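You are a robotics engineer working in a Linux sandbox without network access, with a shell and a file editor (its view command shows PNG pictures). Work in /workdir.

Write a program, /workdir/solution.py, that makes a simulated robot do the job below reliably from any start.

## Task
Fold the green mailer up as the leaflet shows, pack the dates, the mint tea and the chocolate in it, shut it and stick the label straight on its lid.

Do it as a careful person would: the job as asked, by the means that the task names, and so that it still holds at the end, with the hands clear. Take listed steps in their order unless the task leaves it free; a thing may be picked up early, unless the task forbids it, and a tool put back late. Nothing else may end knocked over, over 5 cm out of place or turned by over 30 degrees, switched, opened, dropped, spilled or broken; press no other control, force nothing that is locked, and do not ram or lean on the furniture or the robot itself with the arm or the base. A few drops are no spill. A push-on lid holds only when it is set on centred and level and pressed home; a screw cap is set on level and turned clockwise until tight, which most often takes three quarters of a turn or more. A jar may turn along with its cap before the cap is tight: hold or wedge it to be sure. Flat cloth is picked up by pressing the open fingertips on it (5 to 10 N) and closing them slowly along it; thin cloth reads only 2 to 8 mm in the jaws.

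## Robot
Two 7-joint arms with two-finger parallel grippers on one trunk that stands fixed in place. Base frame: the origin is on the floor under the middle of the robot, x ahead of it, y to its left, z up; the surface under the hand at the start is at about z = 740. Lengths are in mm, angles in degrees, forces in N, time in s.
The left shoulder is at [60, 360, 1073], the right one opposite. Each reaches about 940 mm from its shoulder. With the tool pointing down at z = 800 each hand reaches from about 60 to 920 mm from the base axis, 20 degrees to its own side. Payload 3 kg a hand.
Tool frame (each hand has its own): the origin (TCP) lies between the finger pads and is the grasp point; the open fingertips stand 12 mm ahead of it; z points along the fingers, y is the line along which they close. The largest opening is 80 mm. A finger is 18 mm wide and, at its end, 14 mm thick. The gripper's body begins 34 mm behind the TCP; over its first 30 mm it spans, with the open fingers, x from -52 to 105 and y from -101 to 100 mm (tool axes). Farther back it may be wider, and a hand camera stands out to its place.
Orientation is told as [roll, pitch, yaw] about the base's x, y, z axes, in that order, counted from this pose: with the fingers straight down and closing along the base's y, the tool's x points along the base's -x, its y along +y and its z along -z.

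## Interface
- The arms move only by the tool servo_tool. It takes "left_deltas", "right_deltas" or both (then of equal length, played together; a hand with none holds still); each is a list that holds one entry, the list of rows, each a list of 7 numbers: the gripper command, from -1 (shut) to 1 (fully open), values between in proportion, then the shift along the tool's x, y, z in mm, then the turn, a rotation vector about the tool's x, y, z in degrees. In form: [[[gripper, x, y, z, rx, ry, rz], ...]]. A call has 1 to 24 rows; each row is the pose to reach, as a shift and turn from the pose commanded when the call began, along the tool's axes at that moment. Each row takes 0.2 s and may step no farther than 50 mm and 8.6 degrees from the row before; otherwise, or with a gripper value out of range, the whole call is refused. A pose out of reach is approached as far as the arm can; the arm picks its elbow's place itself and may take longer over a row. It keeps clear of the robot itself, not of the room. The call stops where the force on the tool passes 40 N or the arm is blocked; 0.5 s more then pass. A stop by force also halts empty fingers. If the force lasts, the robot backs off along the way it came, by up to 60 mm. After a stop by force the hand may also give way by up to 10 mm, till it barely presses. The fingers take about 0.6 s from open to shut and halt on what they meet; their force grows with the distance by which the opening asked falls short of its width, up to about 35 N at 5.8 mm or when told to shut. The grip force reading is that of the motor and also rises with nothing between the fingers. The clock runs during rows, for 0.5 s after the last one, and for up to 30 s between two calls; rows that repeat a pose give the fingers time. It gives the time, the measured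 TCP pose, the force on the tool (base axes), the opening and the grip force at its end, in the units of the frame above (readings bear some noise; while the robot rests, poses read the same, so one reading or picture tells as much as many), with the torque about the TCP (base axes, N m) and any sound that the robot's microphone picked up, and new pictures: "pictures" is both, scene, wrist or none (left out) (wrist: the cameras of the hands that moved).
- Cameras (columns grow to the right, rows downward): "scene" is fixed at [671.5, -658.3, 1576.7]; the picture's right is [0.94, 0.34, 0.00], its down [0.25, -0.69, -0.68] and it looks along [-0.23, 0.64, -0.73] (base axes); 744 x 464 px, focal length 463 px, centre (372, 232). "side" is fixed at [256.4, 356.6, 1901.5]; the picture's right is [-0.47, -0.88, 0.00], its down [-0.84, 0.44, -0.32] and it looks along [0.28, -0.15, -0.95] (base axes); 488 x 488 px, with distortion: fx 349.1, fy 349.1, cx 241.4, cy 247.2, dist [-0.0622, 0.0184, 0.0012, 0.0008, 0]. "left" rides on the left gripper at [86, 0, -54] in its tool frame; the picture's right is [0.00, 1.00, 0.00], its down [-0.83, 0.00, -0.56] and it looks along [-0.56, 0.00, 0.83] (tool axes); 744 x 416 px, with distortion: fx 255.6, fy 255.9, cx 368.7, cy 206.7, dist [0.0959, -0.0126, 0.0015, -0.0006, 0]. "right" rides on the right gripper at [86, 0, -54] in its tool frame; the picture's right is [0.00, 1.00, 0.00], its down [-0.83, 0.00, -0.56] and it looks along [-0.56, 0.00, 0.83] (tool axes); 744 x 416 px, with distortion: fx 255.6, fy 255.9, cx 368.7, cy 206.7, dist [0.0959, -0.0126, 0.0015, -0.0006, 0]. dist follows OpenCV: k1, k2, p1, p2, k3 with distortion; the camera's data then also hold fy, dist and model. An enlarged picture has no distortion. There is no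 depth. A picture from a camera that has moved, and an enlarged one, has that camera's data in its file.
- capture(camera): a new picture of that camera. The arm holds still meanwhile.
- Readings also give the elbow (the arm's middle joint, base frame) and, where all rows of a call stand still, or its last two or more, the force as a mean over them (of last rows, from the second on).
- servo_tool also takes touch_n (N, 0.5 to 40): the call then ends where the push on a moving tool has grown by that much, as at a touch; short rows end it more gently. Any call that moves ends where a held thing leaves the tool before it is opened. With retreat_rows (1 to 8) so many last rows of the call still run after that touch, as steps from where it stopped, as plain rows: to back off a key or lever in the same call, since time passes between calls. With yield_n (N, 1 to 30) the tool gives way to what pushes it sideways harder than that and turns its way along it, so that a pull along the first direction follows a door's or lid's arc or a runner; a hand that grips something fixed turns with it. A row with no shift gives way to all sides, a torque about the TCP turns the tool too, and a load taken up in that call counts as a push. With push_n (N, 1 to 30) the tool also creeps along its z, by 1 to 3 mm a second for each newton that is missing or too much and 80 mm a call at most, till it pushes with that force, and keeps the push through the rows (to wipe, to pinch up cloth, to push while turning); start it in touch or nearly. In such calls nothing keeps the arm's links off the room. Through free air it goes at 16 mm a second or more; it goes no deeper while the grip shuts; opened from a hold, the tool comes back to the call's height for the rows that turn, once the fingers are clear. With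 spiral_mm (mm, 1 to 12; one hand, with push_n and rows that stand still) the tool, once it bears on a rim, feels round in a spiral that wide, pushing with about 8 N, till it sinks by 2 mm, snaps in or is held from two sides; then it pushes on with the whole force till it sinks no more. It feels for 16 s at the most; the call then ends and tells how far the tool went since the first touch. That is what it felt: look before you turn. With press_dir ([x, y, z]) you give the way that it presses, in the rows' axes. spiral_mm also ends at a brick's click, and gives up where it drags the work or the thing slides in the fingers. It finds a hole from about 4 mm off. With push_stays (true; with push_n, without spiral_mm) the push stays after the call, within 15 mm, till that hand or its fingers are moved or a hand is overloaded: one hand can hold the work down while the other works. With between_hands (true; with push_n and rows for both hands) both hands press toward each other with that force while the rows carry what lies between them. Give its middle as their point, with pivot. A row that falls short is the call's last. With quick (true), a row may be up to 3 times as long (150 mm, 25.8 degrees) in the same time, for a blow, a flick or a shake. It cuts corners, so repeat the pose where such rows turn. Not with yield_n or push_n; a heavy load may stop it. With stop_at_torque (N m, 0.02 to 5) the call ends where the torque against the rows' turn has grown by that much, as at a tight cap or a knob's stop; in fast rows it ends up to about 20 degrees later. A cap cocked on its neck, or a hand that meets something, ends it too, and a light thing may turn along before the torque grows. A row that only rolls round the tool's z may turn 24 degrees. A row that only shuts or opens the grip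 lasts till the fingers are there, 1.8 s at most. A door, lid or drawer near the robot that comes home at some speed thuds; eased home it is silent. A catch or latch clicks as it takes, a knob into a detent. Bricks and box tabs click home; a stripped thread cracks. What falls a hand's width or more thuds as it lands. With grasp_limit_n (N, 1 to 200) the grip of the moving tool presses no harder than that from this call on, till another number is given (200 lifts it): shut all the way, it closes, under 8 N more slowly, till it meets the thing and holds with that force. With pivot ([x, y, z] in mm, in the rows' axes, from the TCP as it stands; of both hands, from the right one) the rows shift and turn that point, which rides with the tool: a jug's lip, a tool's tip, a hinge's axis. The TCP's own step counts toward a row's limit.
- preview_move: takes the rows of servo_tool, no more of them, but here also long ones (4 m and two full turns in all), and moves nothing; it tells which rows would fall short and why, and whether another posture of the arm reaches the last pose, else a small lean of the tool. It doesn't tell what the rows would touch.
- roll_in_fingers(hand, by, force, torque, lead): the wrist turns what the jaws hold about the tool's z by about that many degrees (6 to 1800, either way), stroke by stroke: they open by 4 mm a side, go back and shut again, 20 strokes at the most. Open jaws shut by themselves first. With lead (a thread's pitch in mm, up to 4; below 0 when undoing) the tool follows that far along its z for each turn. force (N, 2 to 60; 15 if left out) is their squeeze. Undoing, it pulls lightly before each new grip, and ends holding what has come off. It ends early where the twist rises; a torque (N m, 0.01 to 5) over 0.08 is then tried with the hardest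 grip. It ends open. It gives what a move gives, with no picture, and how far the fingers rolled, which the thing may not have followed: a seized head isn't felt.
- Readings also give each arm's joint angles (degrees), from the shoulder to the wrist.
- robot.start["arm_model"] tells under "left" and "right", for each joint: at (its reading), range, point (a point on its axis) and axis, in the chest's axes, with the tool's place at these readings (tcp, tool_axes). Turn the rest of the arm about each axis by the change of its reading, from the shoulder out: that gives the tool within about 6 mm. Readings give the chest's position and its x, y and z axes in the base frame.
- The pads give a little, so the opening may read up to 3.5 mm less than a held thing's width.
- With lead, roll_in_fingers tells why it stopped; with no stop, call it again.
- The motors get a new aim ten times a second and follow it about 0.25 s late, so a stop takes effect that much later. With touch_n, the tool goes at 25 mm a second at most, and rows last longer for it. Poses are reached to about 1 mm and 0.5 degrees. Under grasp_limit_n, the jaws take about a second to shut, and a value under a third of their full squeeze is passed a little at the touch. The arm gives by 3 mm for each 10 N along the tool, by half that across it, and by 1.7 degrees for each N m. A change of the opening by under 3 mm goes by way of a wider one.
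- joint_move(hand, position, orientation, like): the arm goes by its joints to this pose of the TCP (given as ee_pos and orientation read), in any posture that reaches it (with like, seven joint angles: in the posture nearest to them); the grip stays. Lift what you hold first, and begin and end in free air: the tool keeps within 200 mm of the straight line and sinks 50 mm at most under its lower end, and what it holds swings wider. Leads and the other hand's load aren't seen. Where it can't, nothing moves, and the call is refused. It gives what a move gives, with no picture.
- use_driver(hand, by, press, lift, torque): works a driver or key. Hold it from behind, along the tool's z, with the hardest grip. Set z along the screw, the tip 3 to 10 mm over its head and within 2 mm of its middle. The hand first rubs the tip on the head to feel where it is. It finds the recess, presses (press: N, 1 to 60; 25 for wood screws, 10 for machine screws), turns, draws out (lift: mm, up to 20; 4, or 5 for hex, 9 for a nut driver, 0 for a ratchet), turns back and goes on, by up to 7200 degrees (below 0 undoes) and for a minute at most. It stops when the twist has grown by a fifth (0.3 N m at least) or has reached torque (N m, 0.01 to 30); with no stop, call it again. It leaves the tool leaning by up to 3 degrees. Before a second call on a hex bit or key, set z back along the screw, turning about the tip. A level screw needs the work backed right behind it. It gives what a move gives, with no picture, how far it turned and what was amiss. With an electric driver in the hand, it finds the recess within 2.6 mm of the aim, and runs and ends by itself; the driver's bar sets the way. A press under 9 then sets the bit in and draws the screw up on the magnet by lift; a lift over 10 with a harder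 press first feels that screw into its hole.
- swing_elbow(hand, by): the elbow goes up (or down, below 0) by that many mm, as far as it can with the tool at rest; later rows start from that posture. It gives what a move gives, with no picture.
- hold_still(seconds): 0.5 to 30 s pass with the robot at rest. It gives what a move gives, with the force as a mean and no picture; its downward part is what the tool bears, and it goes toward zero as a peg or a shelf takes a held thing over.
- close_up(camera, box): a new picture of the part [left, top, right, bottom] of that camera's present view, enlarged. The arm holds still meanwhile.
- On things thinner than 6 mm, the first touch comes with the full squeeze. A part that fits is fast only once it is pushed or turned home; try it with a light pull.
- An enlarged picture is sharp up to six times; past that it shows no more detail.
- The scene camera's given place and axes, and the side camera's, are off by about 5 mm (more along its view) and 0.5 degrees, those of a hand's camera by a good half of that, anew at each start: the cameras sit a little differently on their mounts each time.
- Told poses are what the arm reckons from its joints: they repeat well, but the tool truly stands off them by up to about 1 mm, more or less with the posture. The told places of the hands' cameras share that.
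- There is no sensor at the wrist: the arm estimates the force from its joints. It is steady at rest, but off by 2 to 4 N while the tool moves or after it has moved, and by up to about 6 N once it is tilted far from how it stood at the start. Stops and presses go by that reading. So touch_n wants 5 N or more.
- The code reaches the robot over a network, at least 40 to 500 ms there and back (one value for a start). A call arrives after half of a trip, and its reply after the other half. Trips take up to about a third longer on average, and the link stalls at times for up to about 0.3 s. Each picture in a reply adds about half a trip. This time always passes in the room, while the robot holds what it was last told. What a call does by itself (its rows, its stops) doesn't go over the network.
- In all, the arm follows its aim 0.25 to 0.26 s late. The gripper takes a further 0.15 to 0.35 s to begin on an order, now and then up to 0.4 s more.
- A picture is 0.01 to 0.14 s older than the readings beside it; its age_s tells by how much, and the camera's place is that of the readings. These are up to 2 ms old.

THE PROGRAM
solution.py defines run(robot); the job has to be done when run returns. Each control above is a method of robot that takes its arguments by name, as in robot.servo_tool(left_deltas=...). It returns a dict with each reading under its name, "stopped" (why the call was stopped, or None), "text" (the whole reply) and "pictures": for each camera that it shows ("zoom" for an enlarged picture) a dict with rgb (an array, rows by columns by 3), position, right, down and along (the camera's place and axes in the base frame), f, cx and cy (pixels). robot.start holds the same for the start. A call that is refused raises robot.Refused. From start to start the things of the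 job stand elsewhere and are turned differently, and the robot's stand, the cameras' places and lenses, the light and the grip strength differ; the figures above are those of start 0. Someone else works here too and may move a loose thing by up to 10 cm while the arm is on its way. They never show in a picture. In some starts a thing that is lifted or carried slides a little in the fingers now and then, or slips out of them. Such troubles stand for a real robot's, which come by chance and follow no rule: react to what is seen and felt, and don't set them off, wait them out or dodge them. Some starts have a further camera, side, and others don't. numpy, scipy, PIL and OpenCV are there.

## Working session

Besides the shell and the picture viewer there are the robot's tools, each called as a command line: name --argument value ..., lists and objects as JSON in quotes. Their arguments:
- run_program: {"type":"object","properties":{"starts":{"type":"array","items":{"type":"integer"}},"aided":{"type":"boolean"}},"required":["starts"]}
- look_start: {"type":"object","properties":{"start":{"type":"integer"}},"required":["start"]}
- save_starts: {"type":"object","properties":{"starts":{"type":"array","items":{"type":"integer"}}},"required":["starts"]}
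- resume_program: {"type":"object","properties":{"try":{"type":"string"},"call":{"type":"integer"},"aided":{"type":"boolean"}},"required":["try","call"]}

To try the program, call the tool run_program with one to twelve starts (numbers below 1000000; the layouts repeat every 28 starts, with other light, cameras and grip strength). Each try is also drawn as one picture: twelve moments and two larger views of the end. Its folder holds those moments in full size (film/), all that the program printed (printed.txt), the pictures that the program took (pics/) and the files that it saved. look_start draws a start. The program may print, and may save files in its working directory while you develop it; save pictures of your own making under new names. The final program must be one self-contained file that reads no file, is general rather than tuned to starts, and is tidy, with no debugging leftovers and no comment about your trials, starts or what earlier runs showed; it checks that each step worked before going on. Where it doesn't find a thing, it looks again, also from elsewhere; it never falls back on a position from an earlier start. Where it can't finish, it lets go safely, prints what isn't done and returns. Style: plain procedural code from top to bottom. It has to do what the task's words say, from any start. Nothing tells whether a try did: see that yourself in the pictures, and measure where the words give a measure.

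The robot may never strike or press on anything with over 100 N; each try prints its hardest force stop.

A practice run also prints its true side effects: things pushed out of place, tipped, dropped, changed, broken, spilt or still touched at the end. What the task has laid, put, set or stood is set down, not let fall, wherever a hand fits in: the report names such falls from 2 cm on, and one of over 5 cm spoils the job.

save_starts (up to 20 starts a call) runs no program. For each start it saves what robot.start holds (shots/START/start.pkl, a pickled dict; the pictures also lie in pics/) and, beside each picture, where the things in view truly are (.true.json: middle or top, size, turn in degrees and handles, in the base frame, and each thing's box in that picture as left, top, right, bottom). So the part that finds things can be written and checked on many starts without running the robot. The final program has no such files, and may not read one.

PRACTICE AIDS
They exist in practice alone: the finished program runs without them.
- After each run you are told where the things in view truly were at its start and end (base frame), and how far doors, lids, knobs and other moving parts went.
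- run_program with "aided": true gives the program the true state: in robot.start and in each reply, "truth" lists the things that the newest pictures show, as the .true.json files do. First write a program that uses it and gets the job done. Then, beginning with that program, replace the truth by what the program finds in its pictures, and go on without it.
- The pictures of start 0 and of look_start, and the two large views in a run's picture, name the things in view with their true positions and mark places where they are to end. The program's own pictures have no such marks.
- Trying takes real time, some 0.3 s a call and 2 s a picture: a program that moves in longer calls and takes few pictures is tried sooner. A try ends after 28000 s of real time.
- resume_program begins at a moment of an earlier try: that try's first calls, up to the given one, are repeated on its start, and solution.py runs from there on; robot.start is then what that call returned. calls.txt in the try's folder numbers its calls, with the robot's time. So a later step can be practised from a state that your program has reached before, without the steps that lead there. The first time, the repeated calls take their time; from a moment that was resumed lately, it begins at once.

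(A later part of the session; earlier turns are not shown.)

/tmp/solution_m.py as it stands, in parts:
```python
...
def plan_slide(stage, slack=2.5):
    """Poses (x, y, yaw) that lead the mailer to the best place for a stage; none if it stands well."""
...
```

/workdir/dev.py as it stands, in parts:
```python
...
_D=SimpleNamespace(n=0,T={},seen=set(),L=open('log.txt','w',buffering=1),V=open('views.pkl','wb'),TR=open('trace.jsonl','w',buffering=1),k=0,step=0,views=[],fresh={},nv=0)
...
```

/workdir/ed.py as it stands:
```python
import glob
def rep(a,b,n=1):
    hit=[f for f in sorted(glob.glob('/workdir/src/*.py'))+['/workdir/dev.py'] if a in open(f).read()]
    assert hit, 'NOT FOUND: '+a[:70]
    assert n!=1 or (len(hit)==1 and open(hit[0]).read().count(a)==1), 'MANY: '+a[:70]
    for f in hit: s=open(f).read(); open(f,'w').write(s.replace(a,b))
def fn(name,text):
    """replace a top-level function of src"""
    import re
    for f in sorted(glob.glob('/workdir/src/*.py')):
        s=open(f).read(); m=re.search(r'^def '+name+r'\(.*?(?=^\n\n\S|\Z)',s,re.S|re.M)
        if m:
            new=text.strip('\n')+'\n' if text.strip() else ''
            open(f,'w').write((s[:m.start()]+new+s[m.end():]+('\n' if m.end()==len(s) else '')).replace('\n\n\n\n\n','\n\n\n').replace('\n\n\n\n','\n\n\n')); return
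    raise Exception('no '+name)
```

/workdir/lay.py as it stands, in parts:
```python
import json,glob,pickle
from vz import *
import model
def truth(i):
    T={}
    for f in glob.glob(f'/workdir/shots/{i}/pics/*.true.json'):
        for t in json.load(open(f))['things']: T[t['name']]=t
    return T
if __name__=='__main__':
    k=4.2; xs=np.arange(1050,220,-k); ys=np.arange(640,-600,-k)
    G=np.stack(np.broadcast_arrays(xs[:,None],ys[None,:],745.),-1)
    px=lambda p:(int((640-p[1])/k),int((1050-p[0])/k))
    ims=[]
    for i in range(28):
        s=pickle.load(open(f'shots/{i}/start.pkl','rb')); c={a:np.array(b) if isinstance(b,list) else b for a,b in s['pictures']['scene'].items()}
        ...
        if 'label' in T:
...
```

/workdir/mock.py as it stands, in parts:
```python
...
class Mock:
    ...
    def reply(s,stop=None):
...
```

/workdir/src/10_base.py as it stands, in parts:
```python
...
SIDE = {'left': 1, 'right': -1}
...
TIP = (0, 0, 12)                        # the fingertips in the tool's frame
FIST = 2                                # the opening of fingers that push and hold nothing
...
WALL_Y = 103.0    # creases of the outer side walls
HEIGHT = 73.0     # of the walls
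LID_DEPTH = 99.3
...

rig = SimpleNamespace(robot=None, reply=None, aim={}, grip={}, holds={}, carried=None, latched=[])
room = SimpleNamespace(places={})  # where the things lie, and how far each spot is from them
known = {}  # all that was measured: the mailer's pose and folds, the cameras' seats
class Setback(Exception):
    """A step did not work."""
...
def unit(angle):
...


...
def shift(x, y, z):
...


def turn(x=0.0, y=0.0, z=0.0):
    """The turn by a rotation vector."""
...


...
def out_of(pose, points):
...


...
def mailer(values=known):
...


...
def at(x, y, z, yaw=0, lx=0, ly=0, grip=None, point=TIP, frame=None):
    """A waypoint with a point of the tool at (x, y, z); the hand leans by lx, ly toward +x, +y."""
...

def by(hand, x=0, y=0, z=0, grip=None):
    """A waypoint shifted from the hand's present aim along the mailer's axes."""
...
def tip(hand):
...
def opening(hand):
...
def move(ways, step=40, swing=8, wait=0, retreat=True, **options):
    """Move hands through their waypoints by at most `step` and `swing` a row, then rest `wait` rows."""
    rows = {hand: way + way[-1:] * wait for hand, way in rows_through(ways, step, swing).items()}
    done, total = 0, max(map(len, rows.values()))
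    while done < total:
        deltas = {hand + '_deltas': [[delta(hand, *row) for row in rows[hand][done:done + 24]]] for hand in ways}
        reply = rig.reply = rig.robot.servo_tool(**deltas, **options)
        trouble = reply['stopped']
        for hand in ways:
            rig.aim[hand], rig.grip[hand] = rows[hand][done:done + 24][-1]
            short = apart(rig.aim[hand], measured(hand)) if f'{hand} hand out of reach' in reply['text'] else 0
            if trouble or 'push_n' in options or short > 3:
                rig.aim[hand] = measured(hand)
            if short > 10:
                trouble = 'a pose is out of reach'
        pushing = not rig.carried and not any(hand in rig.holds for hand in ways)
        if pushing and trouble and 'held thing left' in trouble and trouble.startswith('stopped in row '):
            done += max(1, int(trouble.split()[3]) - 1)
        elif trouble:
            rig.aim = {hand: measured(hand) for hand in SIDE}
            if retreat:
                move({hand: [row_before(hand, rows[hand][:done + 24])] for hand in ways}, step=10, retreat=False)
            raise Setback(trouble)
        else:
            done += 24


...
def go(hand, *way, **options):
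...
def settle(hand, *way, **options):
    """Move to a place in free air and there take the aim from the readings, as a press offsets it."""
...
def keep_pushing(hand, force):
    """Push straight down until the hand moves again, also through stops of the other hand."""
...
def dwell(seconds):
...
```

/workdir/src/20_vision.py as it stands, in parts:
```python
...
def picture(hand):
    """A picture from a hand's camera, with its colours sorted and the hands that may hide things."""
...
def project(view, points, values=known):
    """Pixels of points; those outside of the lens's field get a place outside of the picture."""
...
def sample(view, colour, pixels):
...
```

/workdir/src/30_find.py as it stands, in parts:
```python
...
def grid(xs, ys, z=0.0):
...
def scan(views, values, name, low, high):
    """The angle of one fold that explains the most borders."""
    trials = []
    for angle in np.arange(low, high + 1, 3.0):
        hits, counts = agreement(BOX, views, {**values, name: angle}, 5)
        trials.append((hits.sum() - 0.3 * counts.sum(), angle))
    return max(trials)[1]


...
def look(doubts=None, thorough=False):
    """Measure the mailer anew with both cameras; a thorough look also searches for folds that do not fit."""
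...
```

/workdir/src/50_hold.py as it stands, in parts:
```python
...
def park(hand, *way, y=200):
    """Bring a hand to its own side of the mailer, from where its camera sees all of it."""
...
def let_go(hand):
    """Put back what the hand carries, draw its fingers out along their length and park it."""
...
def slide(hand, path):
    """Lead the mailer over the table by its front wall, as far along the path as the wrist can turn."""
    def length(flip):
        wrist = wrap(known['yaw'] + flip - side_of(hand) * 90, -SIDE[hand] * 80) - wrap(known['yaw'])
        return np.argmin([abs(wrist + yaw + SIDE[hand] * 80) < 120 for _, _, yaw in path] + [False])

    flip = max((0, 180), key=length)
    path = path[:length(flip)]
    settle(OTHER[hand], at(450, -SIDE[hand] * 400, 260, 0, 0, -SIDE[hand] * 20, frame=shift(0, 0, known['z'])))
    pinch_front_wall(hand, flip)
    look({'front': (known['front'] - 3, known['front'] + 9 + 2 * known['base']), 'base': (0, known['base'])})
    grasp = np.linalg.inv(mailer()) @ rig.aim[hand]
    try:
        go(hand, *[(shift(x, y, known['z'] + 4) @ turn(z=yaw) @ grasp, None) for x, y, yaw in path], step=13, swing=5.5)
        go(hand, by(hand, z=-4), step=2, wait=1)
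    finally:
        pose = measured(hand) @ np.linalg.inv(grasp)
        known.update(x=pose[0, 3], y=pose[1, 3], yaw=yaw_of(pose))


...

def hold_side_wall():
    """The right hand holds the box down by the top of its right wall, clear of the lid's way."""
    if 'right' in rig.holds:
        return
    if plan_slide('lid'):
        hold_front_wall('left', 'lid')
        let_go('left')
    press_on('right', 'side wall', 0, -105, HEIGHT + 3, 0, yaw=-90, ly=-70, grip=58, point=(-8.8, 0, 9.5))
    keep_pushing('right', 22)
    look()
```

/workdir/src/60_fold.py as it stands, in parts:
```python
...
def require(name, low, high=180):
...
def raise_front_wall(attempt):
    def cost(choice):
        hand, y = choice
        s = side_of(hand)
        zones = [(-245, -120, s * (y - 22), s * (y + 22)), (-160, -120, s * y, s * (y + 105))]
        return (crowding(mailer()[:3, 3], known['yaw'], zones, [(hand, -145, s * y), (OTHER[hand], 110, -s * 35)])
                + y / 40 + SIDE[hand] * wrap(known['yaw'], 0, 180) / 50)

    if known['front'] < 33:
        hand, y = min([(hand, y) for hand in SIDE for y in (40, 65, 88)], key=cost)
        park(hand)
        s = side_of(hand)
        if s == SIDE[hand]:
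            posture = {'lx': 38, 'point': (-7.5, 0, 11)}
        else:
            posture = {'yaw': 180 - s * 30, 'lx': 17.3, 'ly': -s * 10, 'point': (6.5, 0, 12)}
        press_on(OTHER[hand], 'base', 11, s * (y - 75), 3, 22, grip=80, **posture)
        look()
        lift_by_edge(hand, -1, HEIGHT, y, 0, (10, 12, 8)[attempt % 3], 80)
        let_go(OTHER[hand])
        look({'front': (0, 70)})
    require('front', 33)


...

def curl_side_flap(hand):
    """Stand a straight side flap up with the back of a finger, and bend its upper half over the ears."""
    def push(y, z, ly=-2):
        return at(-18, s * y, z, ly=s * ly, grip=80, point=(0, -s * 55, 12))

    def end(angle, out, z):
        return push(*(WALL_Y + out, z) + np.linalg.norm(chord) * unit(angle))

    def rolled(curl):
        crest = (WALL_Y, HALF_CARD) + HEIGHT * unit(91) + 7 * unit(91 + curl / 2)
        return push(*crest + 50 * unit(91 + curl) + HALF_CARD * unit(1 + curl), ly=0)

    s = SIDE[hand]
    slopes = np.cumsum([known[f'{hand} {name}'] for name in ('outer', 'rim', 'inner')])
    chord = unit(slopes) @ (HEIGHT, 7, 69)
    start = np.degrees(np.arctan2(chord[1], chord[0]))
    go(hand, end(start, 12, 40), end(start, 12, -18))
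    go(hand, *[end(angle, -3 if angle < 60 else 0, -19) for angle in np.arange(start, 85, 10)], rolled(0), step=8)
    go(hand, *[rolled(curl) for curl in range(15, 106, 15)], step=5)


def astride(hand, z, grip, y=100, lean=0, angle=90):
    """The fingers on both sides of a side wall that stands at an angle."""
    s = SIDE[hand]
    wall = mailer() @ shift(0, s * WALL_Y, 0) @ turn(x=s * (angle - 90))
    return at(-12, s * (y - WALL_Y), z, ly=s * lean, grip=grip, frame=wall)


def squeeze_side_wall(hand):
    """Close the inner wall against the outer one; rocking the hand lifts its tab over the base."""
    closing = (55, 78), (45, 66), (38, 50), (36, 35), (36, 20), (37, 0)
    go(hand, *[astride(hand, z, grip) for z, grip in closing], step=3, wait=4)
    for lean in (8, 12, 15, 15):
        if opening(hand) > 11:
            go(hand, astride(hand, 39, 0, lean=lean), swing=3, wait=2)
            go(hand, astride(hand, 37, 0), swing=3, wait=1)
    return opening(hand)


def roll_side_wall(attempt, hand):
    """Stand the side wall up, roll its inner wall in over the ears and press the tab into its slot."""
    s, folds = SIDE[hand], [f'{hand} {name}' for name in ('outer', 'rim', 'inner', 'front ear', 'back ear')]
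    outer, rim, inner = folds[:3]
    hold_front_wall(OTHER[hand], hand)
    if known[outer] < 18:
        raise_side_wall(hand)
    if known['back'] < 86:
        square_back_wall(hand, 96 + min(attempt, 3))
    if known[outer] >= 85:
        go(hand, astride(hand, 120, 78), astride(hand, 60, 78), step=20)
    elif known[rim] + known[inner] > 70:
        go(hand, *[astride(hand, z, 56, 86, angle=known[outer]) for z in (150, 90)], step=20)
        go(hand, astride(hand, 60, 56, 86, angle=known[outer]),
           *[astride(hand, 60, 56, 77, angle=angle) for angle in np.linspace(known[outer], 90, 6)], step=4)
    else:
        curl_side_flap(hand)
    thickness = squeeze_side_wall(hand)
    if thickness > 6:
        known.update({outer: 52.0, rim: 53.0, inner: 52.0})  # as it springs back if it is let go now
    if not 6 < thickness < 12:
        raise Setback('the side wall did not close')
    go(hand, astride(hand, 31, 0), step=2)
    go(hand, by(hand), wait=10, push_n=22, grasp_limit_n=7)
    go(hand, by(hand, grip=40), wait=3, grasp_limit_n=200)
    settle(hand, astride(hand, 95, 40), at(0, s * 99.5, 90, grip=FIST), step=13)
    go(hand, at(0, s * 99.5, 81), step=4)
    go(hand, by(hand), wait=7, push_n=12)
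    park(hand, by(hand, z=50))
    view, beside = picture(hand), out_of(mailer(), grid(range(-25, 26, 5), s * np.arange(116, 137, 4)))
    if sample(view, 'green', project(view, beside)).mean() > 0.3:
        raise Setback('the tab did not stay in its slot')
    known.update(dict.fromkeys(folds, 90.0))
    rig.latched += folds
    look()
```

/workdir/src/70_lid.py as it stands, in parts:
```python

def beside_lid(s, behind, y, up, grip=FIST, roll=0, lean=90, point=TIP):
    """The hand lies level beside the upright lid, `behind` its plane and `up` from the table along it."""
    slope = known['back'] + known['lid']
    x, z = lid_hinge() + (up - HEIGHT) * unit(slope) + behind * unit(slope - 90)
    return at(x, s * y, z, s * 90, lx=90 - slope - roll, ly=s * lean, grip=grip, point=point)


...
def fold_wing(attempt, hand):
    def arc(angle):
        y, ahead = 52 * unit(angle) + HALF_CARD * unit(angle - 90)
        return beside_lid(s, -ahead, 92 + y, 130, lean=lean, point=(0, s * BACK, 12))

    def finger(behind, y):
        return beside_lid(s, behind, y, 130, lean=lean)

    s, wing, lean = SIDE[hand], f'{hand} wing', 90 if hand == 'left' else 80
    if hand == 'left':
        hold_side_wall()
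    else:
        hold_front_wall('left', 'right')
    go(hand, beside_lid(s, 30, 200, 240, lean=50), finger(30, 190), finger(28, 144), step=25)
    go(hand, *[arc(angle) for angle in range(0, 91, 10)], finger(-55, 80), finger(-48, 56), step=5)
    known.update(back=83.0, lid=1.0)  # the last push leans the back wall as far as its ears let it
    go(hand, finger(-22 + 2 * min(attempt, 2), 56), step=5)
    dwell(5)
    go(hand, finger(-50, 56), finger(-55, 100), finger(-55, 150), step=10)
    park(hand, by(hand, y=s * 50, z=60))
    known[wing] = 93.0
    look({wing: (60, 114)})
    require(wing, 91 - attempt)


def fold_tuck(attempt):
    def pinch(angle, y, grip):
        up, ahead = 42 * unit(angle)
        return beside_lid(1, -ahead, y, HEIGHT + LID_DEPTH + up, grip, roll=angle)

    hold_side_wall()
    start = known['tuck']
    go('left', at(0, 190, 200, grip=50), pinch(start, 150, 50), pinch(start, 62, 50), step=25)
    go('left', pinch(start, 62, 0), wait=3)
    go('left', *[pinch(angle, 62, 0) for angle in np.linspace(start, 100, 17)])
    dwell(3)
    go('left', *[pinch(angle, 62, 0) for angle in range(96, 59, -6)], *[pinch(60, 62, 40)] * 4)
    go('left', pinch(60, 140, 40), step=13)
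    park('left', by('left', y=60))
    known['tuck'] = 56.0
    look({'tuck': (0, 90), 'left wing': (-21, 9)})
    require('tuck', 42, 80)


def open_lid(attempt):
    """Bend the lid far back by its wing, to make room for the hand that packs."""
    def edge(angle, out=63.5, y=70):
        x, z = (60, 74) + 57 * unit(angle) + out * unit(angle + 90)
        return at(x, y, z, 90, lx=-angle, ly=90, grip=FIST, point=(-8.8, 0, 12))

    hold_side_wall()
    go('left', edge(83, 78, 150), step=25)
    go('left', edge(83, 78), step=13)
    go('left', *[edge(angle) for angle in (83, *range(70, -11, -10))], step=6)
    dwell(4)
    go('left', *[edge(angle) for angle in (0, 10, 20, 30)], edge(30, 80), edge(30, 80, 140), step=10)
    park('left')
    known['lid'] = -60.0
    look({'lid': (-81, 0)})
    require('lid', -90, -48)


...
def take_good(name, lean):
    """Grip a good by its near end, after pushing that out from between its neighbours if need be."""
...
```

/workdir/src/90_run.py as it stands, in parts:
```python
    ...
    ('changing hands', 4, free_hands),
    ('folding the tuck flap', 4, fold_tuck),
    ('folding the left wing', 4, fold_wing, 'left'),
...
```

```bash
cd /workdir && for st in 13 14 15 16; do python3 tf.py 072_start1 $st left,right BW,L,LLW,box '' 30 | cut -c1-170 | tail -n $([ $st = 13 ] && echo 20 || echo 30) | head -14; done; python3 tf.py '072_start[369]' 15 left,right BW,L,box open_lid | cut -c1-170
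```

```text
277 813 (-55,60,53)g3 F(-1,1,1) (6,-400,262)g80 F(-1,-0,1) BW=83 L=-1 LLW=1  box [480.0, 0.0] -5.0 0
278 218 (-55,60,53)g3 F(-4,3,12) (6,-400,262)g80 F(-1,-0,0) BW=83 L=-1 LLW=1  box [480.0, 0.0] -5.0 0
279 224 (-55,60,53)g3 F(-4,5,17) (6,-400,262)g80 F(-1,-0,1) BW=83 L=-1 LLW=1  box [480.0, 0.0] -5.0 0
280 740 (-55,60,53)g3 F(-4,4,17) (-18,-199,171)g80 F(-1,-1,2) BW=83 L=-1 LLW=1  box [480.0, 0.0] -5.0 0
283 753 (-55,60,47)g62 F(1,1,0) (-18,-199,171)g80 F(-1,-1,2) BW=83 LLW=1  box [480.0, 0.0] -5.0 0
284 758 (-60,60,156)g62 F(-1,1,-1) (-18,-199,171)g80 F(-0,1,3) L=-1 LLW=1  box [480.0, 0.0] -5.0 0
285 740 (-19,200,163)g80 F(0,-1,0) (-18,-199,171)g80 F(-1,1,2) LLW=1  box [480.0, 0.0] -5.0 0
286 766 (-20,200,164)g80 F(1,0,-1) (3,-100,128)g58 F(-0,-1,0) L=-1 LLW=1  box [480.0, 0.0] -5.0 0
289 776 (-20,201,164)g80 F(1,1,-0) (2,-99,87)g58 F(-1,1,1) BW=83 L=-1 LLW=1  box [480.0, 0.0] -5.0 0
290 218 (-20,201,164)g80 F(1,1,0) (2,-100,85)g58 F(0,1,7) BW=83 L=-1 LLW=1  box [480.0, 0.0] -5.0 0
291 218 (-20,201,164)g80 F(1,1,0) (2,-99,85)g58 F(0,0,16) BW=83 L=-1 LLW=1  box [480.0, 0.0] -5.0 0
292 224 (-20,201,164)g80 F(1,1,0) (2,-100,84)g58 F(-2,-0,23) BW=83 L=-1 LLW=1  box [480.0, 0.0] -5.0 0
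295 1166 (80,84,214)g50 F(0,0,1) (2,-99,84)g58 F(-2,1,22) BW=83 L=-1 LLW=1  box [480.0, 0.0] -5.0 0
296 1166 (80,62,215)g50 F(1,1,2) (2,-99,85)g58 F(-3,0,22) BW=83 L=-1 LLW=1  box [480.0, 0.0] -5.0 0
== 072_start1
306 1147 (93,146,128)g2 F(1,0,1) (2,-99,84)g58 F(-3,0,23) L=1 LLW=1  box [481.0, 0.0] -5.0 0
307 1147 (93,144,128)g2 F(1,1,1) (2,-99,85)g58 F(-2,-1,22) L=1 LLW=1  box [481.0, 0.0] -5.0 0
308 1148 (19,86,135)g2 F(3,4,2) (2,-101,84)g58 F(-4,-5,22) LLW=95  box [481.0, 0.0] -5.0 2
309 1148 (17,56,135)g2 F(0,3,1) (2,-100,84)g58 F(-3,-3,21) L=-1 LLW=154  box [481.0, 0.0] -5.0 2
310 1150 (44,56,132)g2 F(-2,-2,1) (2,-99,85)g58 F(-2,-1,21) L=-6 LLW=162  box [481.0, 0.0] -5.0 1
311 236 (43,56,132)g2 F(-2,-2,1) (1,-99,85)g58 F(-1,-1,21) L=-5 LLW=162  box [482.0, 0.0] -5.0 0
312 1152 (11,150,136)g2 F(2,-2,1) (1,-99,85)g58 F(-1,0,22) LLW=96  box [482.0, 0.0] -5.0 0
313 740 (-19,200,170)g80 F(0,1,0) (2,-99,85)g58 F(-1,0,21) BW=83 L=-1 LLW=96  box [481.0, 0.0] -5.0 0
== 072_start1
317 1185 (-17,150,141)g2 F(1,0,2) (2,-99,85)g58 F(-1,-1,23) LLW=96  box [481.0, 0.0] -5.0 0
318 1186 (-18,70,141)g2 F(1,1,1) (2,-99,85)g58 F(-1,-1,22) LLW=96  box [481.0, 0.0] -5.0 0
319 1187 (12,72,159)g2 F(-2,0,8) (6,-120,82)g58 F(-0,4,20) L=3 LLW=91  box [536.0, 6.0] -33.0 1
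320 1187 (-15,78,137)g2 F(-3,-1,9) (13,-129,81)g58 F(-3,2,21) LLW=86  box [566.0, -4.0] -50.0 0
321 236 (-15,76,136)g2 F(-1,-2,6) (12,-130,81)g58 F(-2,2,22) LLW=86  box [567.0, -4.0] -50.0 0
322 1189 (-110,83,179)g2 F(3,-1,0) (13,-131,81)g58 F(-2,-1,23) BW=83 L=13 LLW=84  box [567.0, -4.0] -50.0 1
323 740 (-212,65,170)g80 F(1,-0,0) (13,-132,82)g58 F(-1,-1,21) BW=83 L=13  box [567.0, -4.0] -50.0 1
327 1228 (-241,201,138)g80 F(-1,1,1) (12,-131,82)g58 F(-1,-0,22) BW=83 L=13  box [567.0, -5.0] -50.0 1
329 1228 (-241,199,64)g80 F(0,-0,2) (12,-131,82)g58 F(-2,-1,21) BW=83 L=13  box [567.0, -5.0] -50.0 1
331 1265 (-249,182,32)g58 F(-1,1,0) (12,-131,82)g58 F(-2,-1,22) BW=83 L=13  box [567.0, -5.0] -50.0 1
332 209 (-249,182,11)g58 F(-0,0,1) (13,-131,82)g58 F(-2,-0,22) BW=83 L=13  box [567.0, -5.0] -50.0 1
333 1271 (-248,183,13)g43 F(-1,1,0) (13,-131,82)g58 F(-2,-1,22) BW=83 L=13  box [567.0, -5.0] -50.0 1
334 1274 (-249,183,135)g43 F(-2,-1,-1) (13,-131,81)g58 F(-2,-2,22) BW=83 L=13  box [567.0, -5.0] -50.0 1
335 1292 (-8,171,135)g43 F(-1,0,0) (13,-131,81)g58 F(-2,-1,22) LLW=117  box [567.0, -5.0] -50.0 1
336 766 (1,61,148)g43 F(-1,1,0) (12,-146,78)g58 F(-1,-4,9) LLW=103  box [572.0, -6.0] -50.0 21
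337 766 (-42,95,135)g43 F(-0,-1,0) (21,-140,76)g58 F(-1,-1,1) LLW=96  box [580.0, -23.0] -61.0 0
339 748 (-295,133,136)g43 F(0,-0,-0) (22,-142,76)g58 F(-1,-1,0) BW=83 L=11  box [580.0, -19.0] -60.0 0
340 209 (-296,133,19)g43 F(-1,-0,1) (22,-142,76)g58 F(-1,-1,2) BW=83 L=11  box [580.0, -19.0] -60.0 0
341 209 (-296,134,14)g43 F(-1,-0,1) (22,-142,76)g58 F(-1,-0,1) BW=83 L=11  box [580.0, -19.0] -60.0 0
342 753 (-297,134,14)g55 F(-1,1,1) (22,-142,76)g58 F(-0,-0,0) BW=83 L=11  box [580.0, -19.0] -60.0 0
343 758 (-302,112,121)g55 F(-1,1,0) (22,-142,76)g58 F(-1,-1,1) BW=83 L=11  box [580.0, -19.0] -60.0 0
== 072_start3
355 1185 (-19,150,141)g1 F(-3,2,0) (1,-102,82)g58 F(-3,-0,19)  box [491.0, -9.0] 10.0 0
356 1186 (-19,69,141)g1 F(-3,3,0) (1,-102,82)g58 F(-4,-1,23)  box [491.0, -9.0] 10.0 0
357 1187 (97,71,159)g1 F(-3,2,4) (1,-102,82)g58 F(-2,1,24) L=-68  box [493.0, -8.0] 9.0 0
358 1187 (127,72,137)g1 F(-0,2,5) (1,-102,82)g58 F(-1,1,22) L=-92  box [493.0, -8.0] 9.0 0
360 1189 (61,141,180)g1 F(-2,-0,0) (2,-103,82)g58 F(-2,-0,22) BW=83  box [492.0, -8.0] 9.0 1
== 072_start6
324 1185 (-18,149,141)g2 F(-0,-4,-4) (2,-98,84)g58 F(-0,2,21)  box [386.0, -2.0] 10.0 1
325 1186 (-19,68,141)g2 F(-1,-2,-6) (2,-98,84)g58 F(-0,3,22)  box [386.0, -2.0] 10.0 1
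326 1187 (94,74,159)g2 F(0,-3,3) (1,-97,84)g58 F(2,4,20) L=-70  box [391.0, -2.0] 8.0 0
327 1187 (125,75,137)g2 F(2,-6,1) (2,-98,84)g58 F(1,4,22) BW=84 L=-94  box [390.0, -2.0] 8.0 0
329 1189 (56,142,179)g2 F(-0,-4,-4) (1,-98,84)g58 F(-0,1,22) BW=84  box [390.0, -2.0] 8.0 0
== 072_start9
358 1185 (-19,149,141)g2 F(-4,-2,-0) (-0,-102,82)g58 F(3,-1,20)  box [443.0, -49.0] 5.0 0
359 1186 (-20,69,141)g2 F(-3,0,-1) (0,-102,83)g58 F(1,-1,22)  box [443.0, -49.0] 5.0 0
360 1187 (97,71,159)g2 F(-4,-2,4) (1,-101,83)g58 F(4,0,19) L=-68  box [444.0, -49.0] 4.0 0
361 1187 (128,72,137)g2 F(-2,-1,3) (1,-101,83)g58 F(3,0,24) L=-92  box [444.0, -49.0] 4.0 0
363 1189 (62,140,180)g2 F(-4,-3,-2) (1,-101,83)g58 F(0,-1,22) BW=83  box [444.0, -49.0] 4.0 0
```

```bash
cd /workdir && python3 tf.py '072*' 1 left,right FW,box lift_by_edge | grep -E '==| (879|880) ' | cut -c1-130 | sed 's/ box//; s/\.0//g'
```

```text
== 072_start0
25 879 (-144,-89,8)g1 F(-0,0,-1) (7,-16,6)g80 F(4,5,21) FW=0  [645, 1] 184 0
26 880 (-140,-90,1)g1 F(1,1,-1) (3,-18,6)g80 F(0,-0,0) FW=0  [641, 0] 185 0
27 880 (-150,-86,7)g1 F(-0,-0,-0) (4,-18,6)g80 F(1,1,1) FW=0  [641, 0] 185 0
46 879 (-144,-67,9)g2 F(0,1,0) (7,7,6)g80 F(5,3,20) FW=0  [643, 1] 185 0
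47 880 (-140,-64,2)g2 F(-0,-1,-0) (4,7,6)g80 F(-1,0,6) FW=1  [639, 1] 187 0
48 880 (-151,-62,7)g2 F(-0,-0,-1) (4,6,6)g80 F(-3,1,-0) FW=1  [639, 1] 187 0
68 879 (-144,-65,10)g2 F(-0,-0,-0) (7,7,6)g80 F(6,5,23) FW=1  [641, 2] 187 0
69 880 (-138,-66,1)g1 F(-15,-1,0) (7,6,6)g80 F(8,4,23) FW=1  [640, 2] 188 0
== 072_start1
23 879 (4,35,8)g80 F(-5,5,24) (-147,-41,8)g1 F(0,0,1) FW=0  [430, 51] 17 0
24 880 (4,36,8)g80 F(-1,4,21) (-139,-38,1)g0 F(-14,0,9) FW=0  [432, 51] 18 0
== 072_start12
24 879 (-146,38,8)g2 F(-0,0,0) (6,-36,8)g80 F(-9,-4,21) FW=0  [567, -14] -6 0
25 880 (-138,38,1)g0 F(-15,4,8) (5,-36,8)g80 F(-2,-1,17) FW=0  [570, -14] -6 0
== 072_start14
23 879 (5,34,8)g80 F(-3,5,18) (-146,-41,9)g2 F(-1,2,-0) FW=0  [539, -32] 14 0
24 880 (3,35,8)g80 F(3,4,17) (-139,-38,0)g0 F(-10,-1,2) FW=-0  [544, -32] 15 0
== 072_start18
23 879 (3,35,8)g80 F(-4,6,24) (-147,-42,9)g2 F(1,0,1) FW=0  [475, 122] 27 0
24 880 (4,35,8)g80 F(-1,4,22) (-138,-39,1)g0 F(-15,-2,8) FW=0  [477, 123] 28 0
== 072_start21
24 879 (-145,-86,9)g3 F(1,0,-0) (7,-16,6)g80 F(8,0,20) FW=0  [572, 132] 217 0
25 880 (-137,-88,1)g0 F(-13,-1,1) (7,-16,6)g80 F(10,-2,19) FW=0  [571, 131] 217 0
== 072_start3
23 879 (4,34,9)g80 F(-7,2,21) (-147,-41,9)g2 F(-1,1,1) FW=0  [531, 12] 12 0
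24 880 (4,34,9)g80 F(-3,0,18) (-137,-41,1)g0 F(-14,-2,8) FW=0  [532, 12] 12 0
== 072_start6
23 879 (-146,43,8)g3 F(0,1,-2) (6,-33,9)g80 F(-6,-2,20) FW=0  [390, 9] 13 0
24 880 (-140,40,-0)g2 F(-12,3,-0) (4,-33,9)g80 F(2,0,16) FW=0  [395, 10] 12 0
== 072_start7
23 879 (-146,40,9)g3 F(-2,-0,0) (5,-35,9)g80 F(-3,-7,21) FW=0  [524, -4] -26 0
24 880 (-138,41,1)g0 F(-16,3,9) (5,-34,9)g80 F(1,-4,19) FW=0  [526, -5] -26 0
== 072_start9
23 879 (-147,41,8)g1 F(0,-0,-1) (3,-34,8)g80 F(-7,-3,23) FW=0  [440, -92] 20 0
24 880 (-140,39,1)g1 F(-1,-1,-1) (2,-34,9)g80 F(-1,-1,2) FW=0  [442, -91] 19 0
25 880 (-150,38,6)g1 F(0,-1,-0) (3,-34,9)g80 F(-1,-1,1) FW=0  [442, -91] 19 0
43 879 (-147,39,9)g2 F(-0,0,0) (4,-34,8)g80 F(-8,-2,21) FW=0  [442, -91] 19 0
44 880 (-141,41,1)g2 F(-0,-1,-0) (1,-34,9)g80 F(-2,-1,3) FW=0  [446, -90] 19 0
45 880 (-151,39,7)g2 F(-1,-0,-1) (1,-34,9)g80 F(-2,-1,4) FW=0  [446, -90] 19 0
63 879 (-147,41,8)g3 F(-1,-0,0) (4,-34,8)g80 F(-6,-1,21) FW=0  [446, -90] 19 0
64 880 (-139,39,1)g1 F(-10,4,5) (4,-34,8)g80 F(-2,-3,19) FW=0  [448, -89] 18 0
```

```bash
cd /workdir && python3 - <<'E'
from ed import *
rep("carried=None, latched=[])","carried=None, latched=[], clicked=False)")
rep("""        trouble = reply['stopped']
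""","""        trouble = reply['stopped']
        rig.clicked |= 'click' in str(reply.get('heard'))
""")
rep("(10, 12, 8)[attempt % 3]","(8, 10, 7, 12)[attempt % 4]")
rep("trials.append((hits.sum() - 0.3 * counts.sum(), angle))","trials.append((hits.sum() - 0.3 * counts.sum() - 0.04 * abs(angle - values[name]), angle))")
rep("""    look({'front': (known['front'] - 3, known['front'] + 9 + 2 * known['base']), 'base': (0, known['base'])})
""","""    if known['front'] <= 75:
        look({'front': (known['front'] - 3, known['front'] + 9 + 2 * known['base']), 'base': (0, known['base'])})
""")
fn('astride','')
rep('''def curl_side_flap(hand):''','''def astride(hand, z, grip, y=100, lean=0, angle=90):
    """The fingers on both sides of a side wall that stands at an angle."""
    s = SIDE[hand]
    wall = mailer() @ shift(0, s * WALL_Y, 0) @ turn(x=s * (angle - 90))
    return at(-12, s * (y - WALL_Y), z, ly=s * lean, grip=grip, frame=wall)


def curl_side_flap(hand):''')
rep("""    go(hand, *[rolled(curl) for curl in range(15, 106, 15)], step=5)
""","""    go(hand, *[rolled(curl) for curl in range(15, 106, 15)], step=5)
    go(hand, *[astride(hand, z, grip) for z, grip in ((55, 78), (45, 66), (38, 50), (36, 35), (36, 20), (37, 0))],
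       step=3, wait=4)


def stand_curled_flap(hand):
    \"\"\"Stand up a flap that has sprung open, and keep the outer finger on it while the inner one closes.\"\"\"
    start = min(known[f'{hand} outer'], 90)
    go(hand, *[astride(hand, z, 56, 86, angle=start) for z in (150, 90)], step=20)
    go(hand, astride(hand, 62, 56, 86, angle=start),
       *[astride(hand, 62, 56, 76, angle=angle) for angle in np.linspace(start, 90, 6)], astride(hand, 42, 56, 76), step=4)
    for grip in range(48, 15, -8):
        go(hand, by(hand, grip=grip), astride(hand, 36, grip, 104 - grip / 2), step=2)
    go(hand, by(hand, grip=0), astride(hand, 37, 0), step=2, wait=3)
""")
fn('squeeze_side_wall','''
def latch_side_wall(hand):
    """Press the squeezed wall down until its tab clicks; rocking the hand outward lifts the tab over the base."""
    for lean, y in ((8, 102), (12, 104), (8, 107), (15, 104), (5, 109)):
        if opening(hand) > 9.5:
            go(hand, astride(hand, 39, 0, y, lean), swing=3, wait=2)
        go(hand, astride(hand, 39, 0, y), swing=3, wait=1)
        if opening(hand) < 6 or opening(hand) > 30:
            break
        if opening(hand) < 11:
            go(hand, astride(hand, 32, 0, y), step=2)
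            go(hand, by(hand), wait=10, push_n=22, grasp_limit_n=7)
            go(hand, by(hand, grip=16), wait=3, grasp_limit_n=200)
            if rig.clicked:
                return
            settle(hand, by(hand, z=11), step=4)
            go(hand, astride(hand, 37, 0), wait=4)
    raise Setback('the tab did not click into its slot')
''')
rep("""    if known[outer] >= 85:
        go(hand, astride(hand, 120, 78), astride(hand, 60, 78), step=20)
    elif known[rim] + known[inner] > 70:
        go(hand, *[astride(hand, z, 56, 86, angle=known[outer]) for z in (150, 90)], step=20)
        go(hand, astride(hand, 60, 56, 86, angle=known[outer]),
           *[astride(hand, 60, 56, 77, angle=angle) for angle in np.linspace(known[outer], 90, 6)], step=4)
    else:
        curl_side_flap(hand)
    thickness = squeeze_side_wall(hand)
    if thickness > 6:
        known.update({outer: 52.0, rim: 53.0, inner: 52.0})  # as it springs back if it is let go now
    if not 6 < thickness < 12:
        raise Setback('the side wall did not close')
    go(hand, astride(hand, 31, 0), step=2)
    go(hand, by(hand), wait=10, push_n=22, grasp_limit_n=7)
    go(hand, by(hand, grip=40), wait=3, grasp_limit_n=200)
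    settle(hand, astride(hand, 95, 40), at(0, s * 99.5, 90, grip=FIST), step=13)
    go(hand, at(0, s * 99.5, 81), step=4)
    go(hand, by(hand), wait=7, push_n=12)
    park(hand, by(hand, z=50))
    view, beside = picture(hand), out_of(mailer(), grid(range(-25, 26, 5), s * np.arange(116, 137, 4)))
    if sample(view, 'green', project(view, beside)).mean() > 0.3:
        raise Setback('the tab did not stay in its slot')
""","""    if known[rim] + known[inner] > 70:
        stand_curled_flap(hand)
    else:
        curl_side_flap(hand)
    if opening(hand) > 6:
        known.update({outer: 48.0, rim: 52.0, inner: 58.0})  # as it springs back if it is let go now
    latch_side_wall(hand)
    settle(hand, by(hand, grip=40), astride(hand, 95, 40), step=13)
    park(hand, by(hand, z=35))
    view, beside = picture(hand), out_of(mailer(), grid(range(-25, 26, 5), s * np.arange(116, 137, 4)))
    rig.clicked = False
    if sample(view, 'green', project(view, beside)).mean() > 0.3:
        raise Setback('the tab did not stay in its slot')
""")
# lid
rep("""    known.update(back=83.0, lid=1.0)  # the last push leans the back wall as far as its ears let it
""","""    if hand == 'right':
        known.update(back=83.0, lid=1.0)  # the last push leans the back wall as far as its ears let it
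""")
fn('fold_tuck','''
def fold_tuck(attempt):
    """Pinch the tuck flap, break the lid's own crease with this long lever, then bend the flap."""
    def pinch(angle, y, grip):
        up, ahead = 42 * unit(angle)
        return beside_lid(1, -ahead, y, HEIGHT + LID_DEPTH + up, grip, roll=angle)

    def leaned(lid):
        known['lid'] = lid
        return pinch(start, 62, 0)

    hold_side_wall()
    start, upright = known['tuck'], 82 - known['back']
    go('left', at(0, 190, 200, grip=50), pinch(start, 150, 50), pinch(start, 62, 50), step=25)
    go('left', pinch(start, 62, 0), wait=3)
    if not attempt:
        go('left', *[leaned(upright + lean) for lean in (-8, -16, -23, -12, 0)], step=5)
    go('left', *[pinch(angle, 62, 0) for angle in np.linspace(start, 100, 17)])
    dwell(3)
    go('left', *[pinch(angle, 62, 0) for angle in range(96, 59, -6)], *[pinch(60, 62, 40)] * 4)
    go('left', pinch(60, 140, 40), step=13)
    park('left', by('left', y=60))
    known['tuck'] = 56.0
    look({'lid': (-18, 12), 'tuck': (0, 90), 'left wing': (-21, 9)})
    require('tuck', 42, 80)
''')
rep("look({'lid': (-81, 0)})","look({'lid': (-81, 24)})")
rep("""    hold_side_wall()
    take_good(name""","""    if known['lid'] > -35:
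        open_lid(attempt)
    hold_side_wall()
    take_good(name""")
rep("""    if 'right' in rig.holds:
        return
    if plan_slide('lid'):""","""    if 'right' in rig.holds:
        if np.linalg.norm(tip('right')[:2] - (0, -101)) < 10:
            return
        let_go('right')
    if plan_slide('lid'):""")
rep("keep_pushing('right', 22)","keep_pushing('right', 25)")
E
grep -n "roll_side_wall" -A32 src/60_fold.py | tail -32; cat mk.py; python3 tf.py '072_start[1367]' 13 right BW,L,TF,box fold_tuck | cut -c1-150 | head -24
```

```text
250:def roll_side_wall(attempt, hand):
251-    """Stand the side wall up, roll its inner wall in over the ears and press the tab into its slot."""
252-    s, folds = SIDE[hand], [f'{hand} {name}' for name in ('outer', 'rim', 'inner', 'front ear', 'back ear')]
253-    outer, rim, inner = folds[:3]
254-    hold_front_wall(OTHER[hand], hand)
255-    if known[outer] < 18:
256-        raise_side_wall(hand)
257-    if known['back'] < 86:
258-        square_back_wall(hand, 96 + min(attempt, 3))
259-    if known[rim] + known[inner] > 70:
260-        stand_curled_flap(hand)
261-    else:
262-        curl_side_flap(hand)
263-    if opening(hand) > 6:
264-        known.update({outer: 48.0, rim: 52.0, inner: 58.0})  # as it springs back if it is let go now
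265-    latch_side_wall(hand)
266-    settle(hand, by(hand, grip=40), astride(hand, 95, 40), step=13)
267-    park(hand, by(hand, z=35))
268-    view, beside = picture(hand), out_of(mailer(), grid(range(-25, 26, 5), s * np.arange(116, 137, 4)))
269-    rig.clicked = False
270-    if sample(view, 'green', project(view, beside)).mean() > 0.3:
271-        raise Setback('the tab did not stay in its slot')
272-    known.update(dict.fromkeys(folds, 90.0))
273-    rig.latched += folds
274-    look()
275-
"""mk.py final | [stop=N] [tries=N] [from=RUN:STEP]"""
import sys,glob,pickle,zlib,base64,numpy as np
a=dict(x.split('=') for x in sys.argv[1:] if '=' in x)
s=''.join(open(f).read() for f in sorted(glob.glob('/workdir/src/*.py')))
if 'final' not in sys.argv:
    st=None
    if 'from' in a:
        r,k=a['from'].split(':'); d=sorted(glob.glob(f'/workdir/runs/{r}*'))[0]; x=pickle.load(open(f'{d}/state{k}.pkl','rb'))
        x['room']={k:(v.round().astype(np.int16) if isinstance(v,np.ndarray) and v.ndim==2 and v.size>100 else v) for k,v in x['room'].items()}
        st=base64.b64encode(zlib.compress(pickle.dumps(x))).decode(); print('resume',d.split('/')[-1],'call',x['n'])
    s+=open('/workdir/dev.py').read()+f"_STOP={a.get('stop',99)}; _TRIES={a.get('tries',9)}; _STATE={st!r}\n"
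    if 'add' in a: s+=open(a['add']).read()
open('/workdir/solution.py','w').write(s); compile(s,'solution.py','exec')
== 072_start1
295 1166 (2,-99,84)g58 F(-2,1,22) BW=83 L=-1 TF=1  box [480.0, 0.0] -5.0 0
296 1166 (2,-99,85)g58 F(-3,0,22) BW=83 L=-1 TF=1  box [480.0, 0.0] -5.0 0
297 1167 (2,-99,84)g58 F(-3,-0,22) BW=83 L=-1 TF=-0  box [480.0, 0.0] -5.0 0
298 1168 (1,-99,85)g58 F(-2,0,21) L=-1 TF=99  box [481.0, 0.0] -5.0 0
300 1170 (2,-99,84)g58 F(-2,-0,22) BW=83 L=2 TF=56  box [481.0, 0.0] -5.0 0
301 1171 (2,-99,84)g58 F(-1,-0,21) BW=83 L=1  box [481.0, 0.0] -5.0 0
== 072_start3
333 1166 (2,-101,82)g58 F(-4,0,22) L=-0 TF=1  box [490.0, -10.0] 10.0 0
334 1166 (2,-101,82)g58 F(-5,-0,23) L=-0 TF=1  box [490.0, -10.0] 10.0 0
335 1167 (2,-101,82)g58 F(-5,-0,22) L=-0 TF=1  box [490.0, -10.0] 10.0 0
336 1168 (1,-102,82)g58 F(-5,-0,22) L=0 TF=99  box [490.0, -9.0] 10.0 0
338 1170 (2,-102,82)g58 F(-4,-1,22) L=2 TF=56  box [490.0, -9.0] 10.0 0
339 1171 (2,-102,82)g58 F(-5,-1,23) BW=83 L=1  box [490.0, -9.0] 10.0 0
== 072_start6
302 1166 (2,-99,84)g58 F(-2,1,25) BW=83 L=-1 TF=1  box [384.0, -2.0] 11.0 0
303 1166 (2,-99,84)g58 F(1,0,23) BW=83 L=-1 TF=1  box [384.0, -2.0] 11.0 0
304 1167 (2,-99,84)g58 F(1,1,23) BW=83 L=-1 TF=0  box [384.0, -2.0] 11.0 0
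305 1168 (1,-99,84)g58 F(2,1,23) L=-1 TF=101  box [385.0, -2.0] 11.0 0
307 1170 (1,-99,84)g58 F(1,0,23) L=1 TF=57  box [385.0, -2.0] 11.0 0
308 1171 (1,-99,84)g58 F(1,0,23) BW=83 L=1  box [385.0, -2.0] 11.0 0
== 072_start7
299 1166 (2,-101,82)g58 F(2,1,21) BW=84 L=-1 TF=1  box [450.0, 56.0] 0.0 0
300 1166 (2,-101,82)g58 F(2,1,21) BW=84 L=-1 TF=1  box [450.0, 56.0] 0.0 0
```

```bash
cd /workdir && python3 - <<'E'
from ed import *
rep("""def beside_lid(s, behind, y, up, grip=FIST, roll=0, lean=90, point=TIP):""","""def beside_lid(s, behind, y, up, grip=FIST, roll=0, lean=90, point=TIP, recline=0):""")
rep("""    slope = known['back'] + known['lid']
""","""    slope = known['back'] + known['lid'] - recline
""")
rep("""    def pinch(angle, y, grip):
        up, ahead = 42 * unit(angle)
        return beside_lid(1, -ahead, y, HEIGHT + LID_DEPTH + up, grip, roll=angle)

    def leaned(lid):
        known['lid'] = lid
        return pinch(start, 62, 0)
""","""    def pinch(angle, y, grip, recline=0):
        up, ahead = 42 * unit(angle)
        return beside_lid(1, -ahead, y, HEIGHT + LID_DEPTH + up, grip, roll=angle, recline=recline)
""")
rep("start, upright = known['tuck'], 82 - known['back']","start = known['tuck']")
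rep("[leaned(upright + lean) for lean in (-8, -16, -23, -12, 0)]","[pinch(start, 62, 0, recline) for recline in (8, 16, 23, 12, 0)]")
E
cat > x/force.py <<'E'
_latch=latch_side_wall; _D.forced=0
def latch_side_wall(hand):
    if hand=='right' and not _D.forced and int(rig.robot.start['right_ee_pos'][0])%4==0:
        _D.forced=1; raise Setback('FORCED')
    _latch(hand)
E
python3 mk.py tries=4 add=x/force.py; timeout 500 python3 t_mock.py 2 2>&1 | tail -5
```

```text
calls 188 time 545
   raise_front_wall arms l5b l7 10.4 911/886
   fold_ears box cam LLW l 0.1 992
   roll_side_wall arms body blk 8.0 1124/1078
   clear_away arms body blk 9.3 1491/755
```

```bash
cd /workdir && cat t_mock.py | head -40; grep -n "heard" mock.py
```

```text
"""kinematic dry run of the whole program with vision stubbed.  t_mock.py START [stop]"""
import sys,glob,pickle,time
import mock,model,warnings; warnings.simplefilter('ignore')
from lay import truth
src=''.join(open(f).read() for f in sorted(glob.glob('/workdir/src/*.py'))); open('/tmp/solution_m.py','w').write(src)
G={}; exec(compile(src,'/tmp/solution_m.py','exec'),G); globals().update({k:v for k,v in G.items() if not k.startswith('__')})
i=int(sys.argv[1]); T=truth(i); m=mock.Mock(str(i)); m.hold_still=lambda seconds:m.reply()
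S=pickle.load(open(f'shots/{i}/start.pkl','rb'))
def survey(attempt):
    t=T['green mailer']; known.update(dict.fromkeys([*PANELS,*SEAT['left'],*SEAT['right']],0.),x=520.,y=0.,z=740.,yaw=0.)
    V=[make_view(h,S['pictures'][h],{k:(measured(k),80) for k in SIDE}) for h in SIDE]+[make_view('left',S['pictures']['scene'],{})]
    pass
    known.update(x=t['centre'][0],y=t['centre'][1],yaw=wrap(t['yaw']+90))
    for n in GOODS:
        #,n,(550,200),500,[9]); print(n,None if f is None else (f[:3,3].round(),round(yaw_of(f))),T[n]['centre'],T[n]['yaw'])
        room.places[n]=shift(*T[n]['centre'][:2],749)@turn(z=T[n]['yaw'])
    #(550,-300),400); print('label',None if f is None else (out_of(f,(LABEL_PINCH,0,0)).round(),round(yaw_of(f))),T['label']['centre'],T['label']['yaw']+90)
    room.places['label']=shift(*T['label']['centre'])@turn(z=T['label']['yaw']+90)@shift(-LABEL_PINCH,0,0)
    t0=time.time(); map_room(V)
def look(doubts=None,thorough=0):
    for k,v in {'front':40,'back':15}.items():
        if doubts and k in doubts and known[k]<v: known[k]=v
def fit_label(views,frame,spread): return [0]*6,frame
def find_good_(views,name,centre,span,floor=None): return room.places[name] if floor is None else mailer()
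def opening(hand): return rig.reply[hand+'_grip_width'] if sys._getframe(1).f_code.co_name not in("check_grip","pinch_front_wall") else 44 if sys._getframe(1).f_code.co_name=="check_grip" else 3
_ps=plan_slide
def plan(stage,*a):
    t0=time.time(); p=_ps(stage,*a); p and print(stage,'%.0f,%.0f,%.0f'%p[-1],end=' | '); return p
_pf=perform
def perf(what,*a): rig.heard='click'; return _pf(what,*a)
G.update(hemmed_in=lambda v,n,g,y:n=='mint tea' and y<70 and sys._getframe(1).f_code.co_name!='take_good',feel=lambda h,w,step=2:go(h,(shift(0,0,max(0,762-w[0][2,3]))@w[0],w[1])),bear_down=lambda *a:None,print=lambda *a:'Set' in a[0] and print(*a),look=look,picture=lambda h:None,fit_label=fit_label,find_good=find_good_,find_label=lambda *a:room.places['label'],opening=opening,fit=lambda s,v,k,*a:k,plan_slide=plan,perform=perf)
STEPS[0]=('survey',1,survey)
if len(sys.argv)>2: STEPS[:]=STEPS[:int(sys.argv[2])]
AB={'FW':'front','BW':'back','L':'lid','TF':'tuck'}
for h in SIDE: AB.update({h[0].upper()+a:h+' '+b for a,b in dict(FE='front ear',BE='back ear',LW='wing',OW='outer',WT='rim',IW='inner').items()})
m.box=lambda:model.box_parts(mailer(),{a:known[b] for a,b in AB.items()})
_st=m.servo_tool; m.servo_tool=lambda touch_n=0,**k:_st(**k)
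run(m); print('calls',m.n,'time',round(m.t))

OK={('fold_ears','box','blk'),('fold_ears','box','body'),('fold_wing','box','body'),('shut_lid','box','body')}
```

```bash
cd /workdir && python3 - <<'E'
s=open('t_mock.py').read()
s=s.replace("""def opening(hand): return rig""","""def opening(hand):
    if sys._getframe(1).f_code.co_name=='latch_side_wall': rig.clicked=True; return 10
    return rig""")
s=s.replace("G.update(hemmed_in","G.update(project=lambda v,*a,_p=project:None if v is None else _p(v,*a),sample=lambda v,*a,_s=sample:np.zeros(1) if v is None else _s(v,*a),hemmed_in")
open('t_mock.py','w').write(s)
E
timeout 500 python3 t_mock.py 2 2>&1 | tail -12
```

```text
wing 530,30,0 | walls 530,20,-20 | left 530,30,0 | right 530,160,0 | lid 530,40,0 | lid 530,40,0 | calls 296 time 878
   raise_front_wall arms l5b l7 10.4 911/886
   fold_ears box cam LLW l 0.1 992
   roll_side_wall arms body blk 8.0 1124/1078
   fold_ears box cam RLW r 0.1 992
   roll_side_wall arms blk body 8.0 1124/1078
   fold_tuck box body RLW l 1.9 1182/857
   fold_tuck box blk LLW l -2.1 1188
   pack box body L l -7.6 1318
   shut_lid box tip- LLW l 0.9 1357
   stick_label arms body cam 13.7 1425
```

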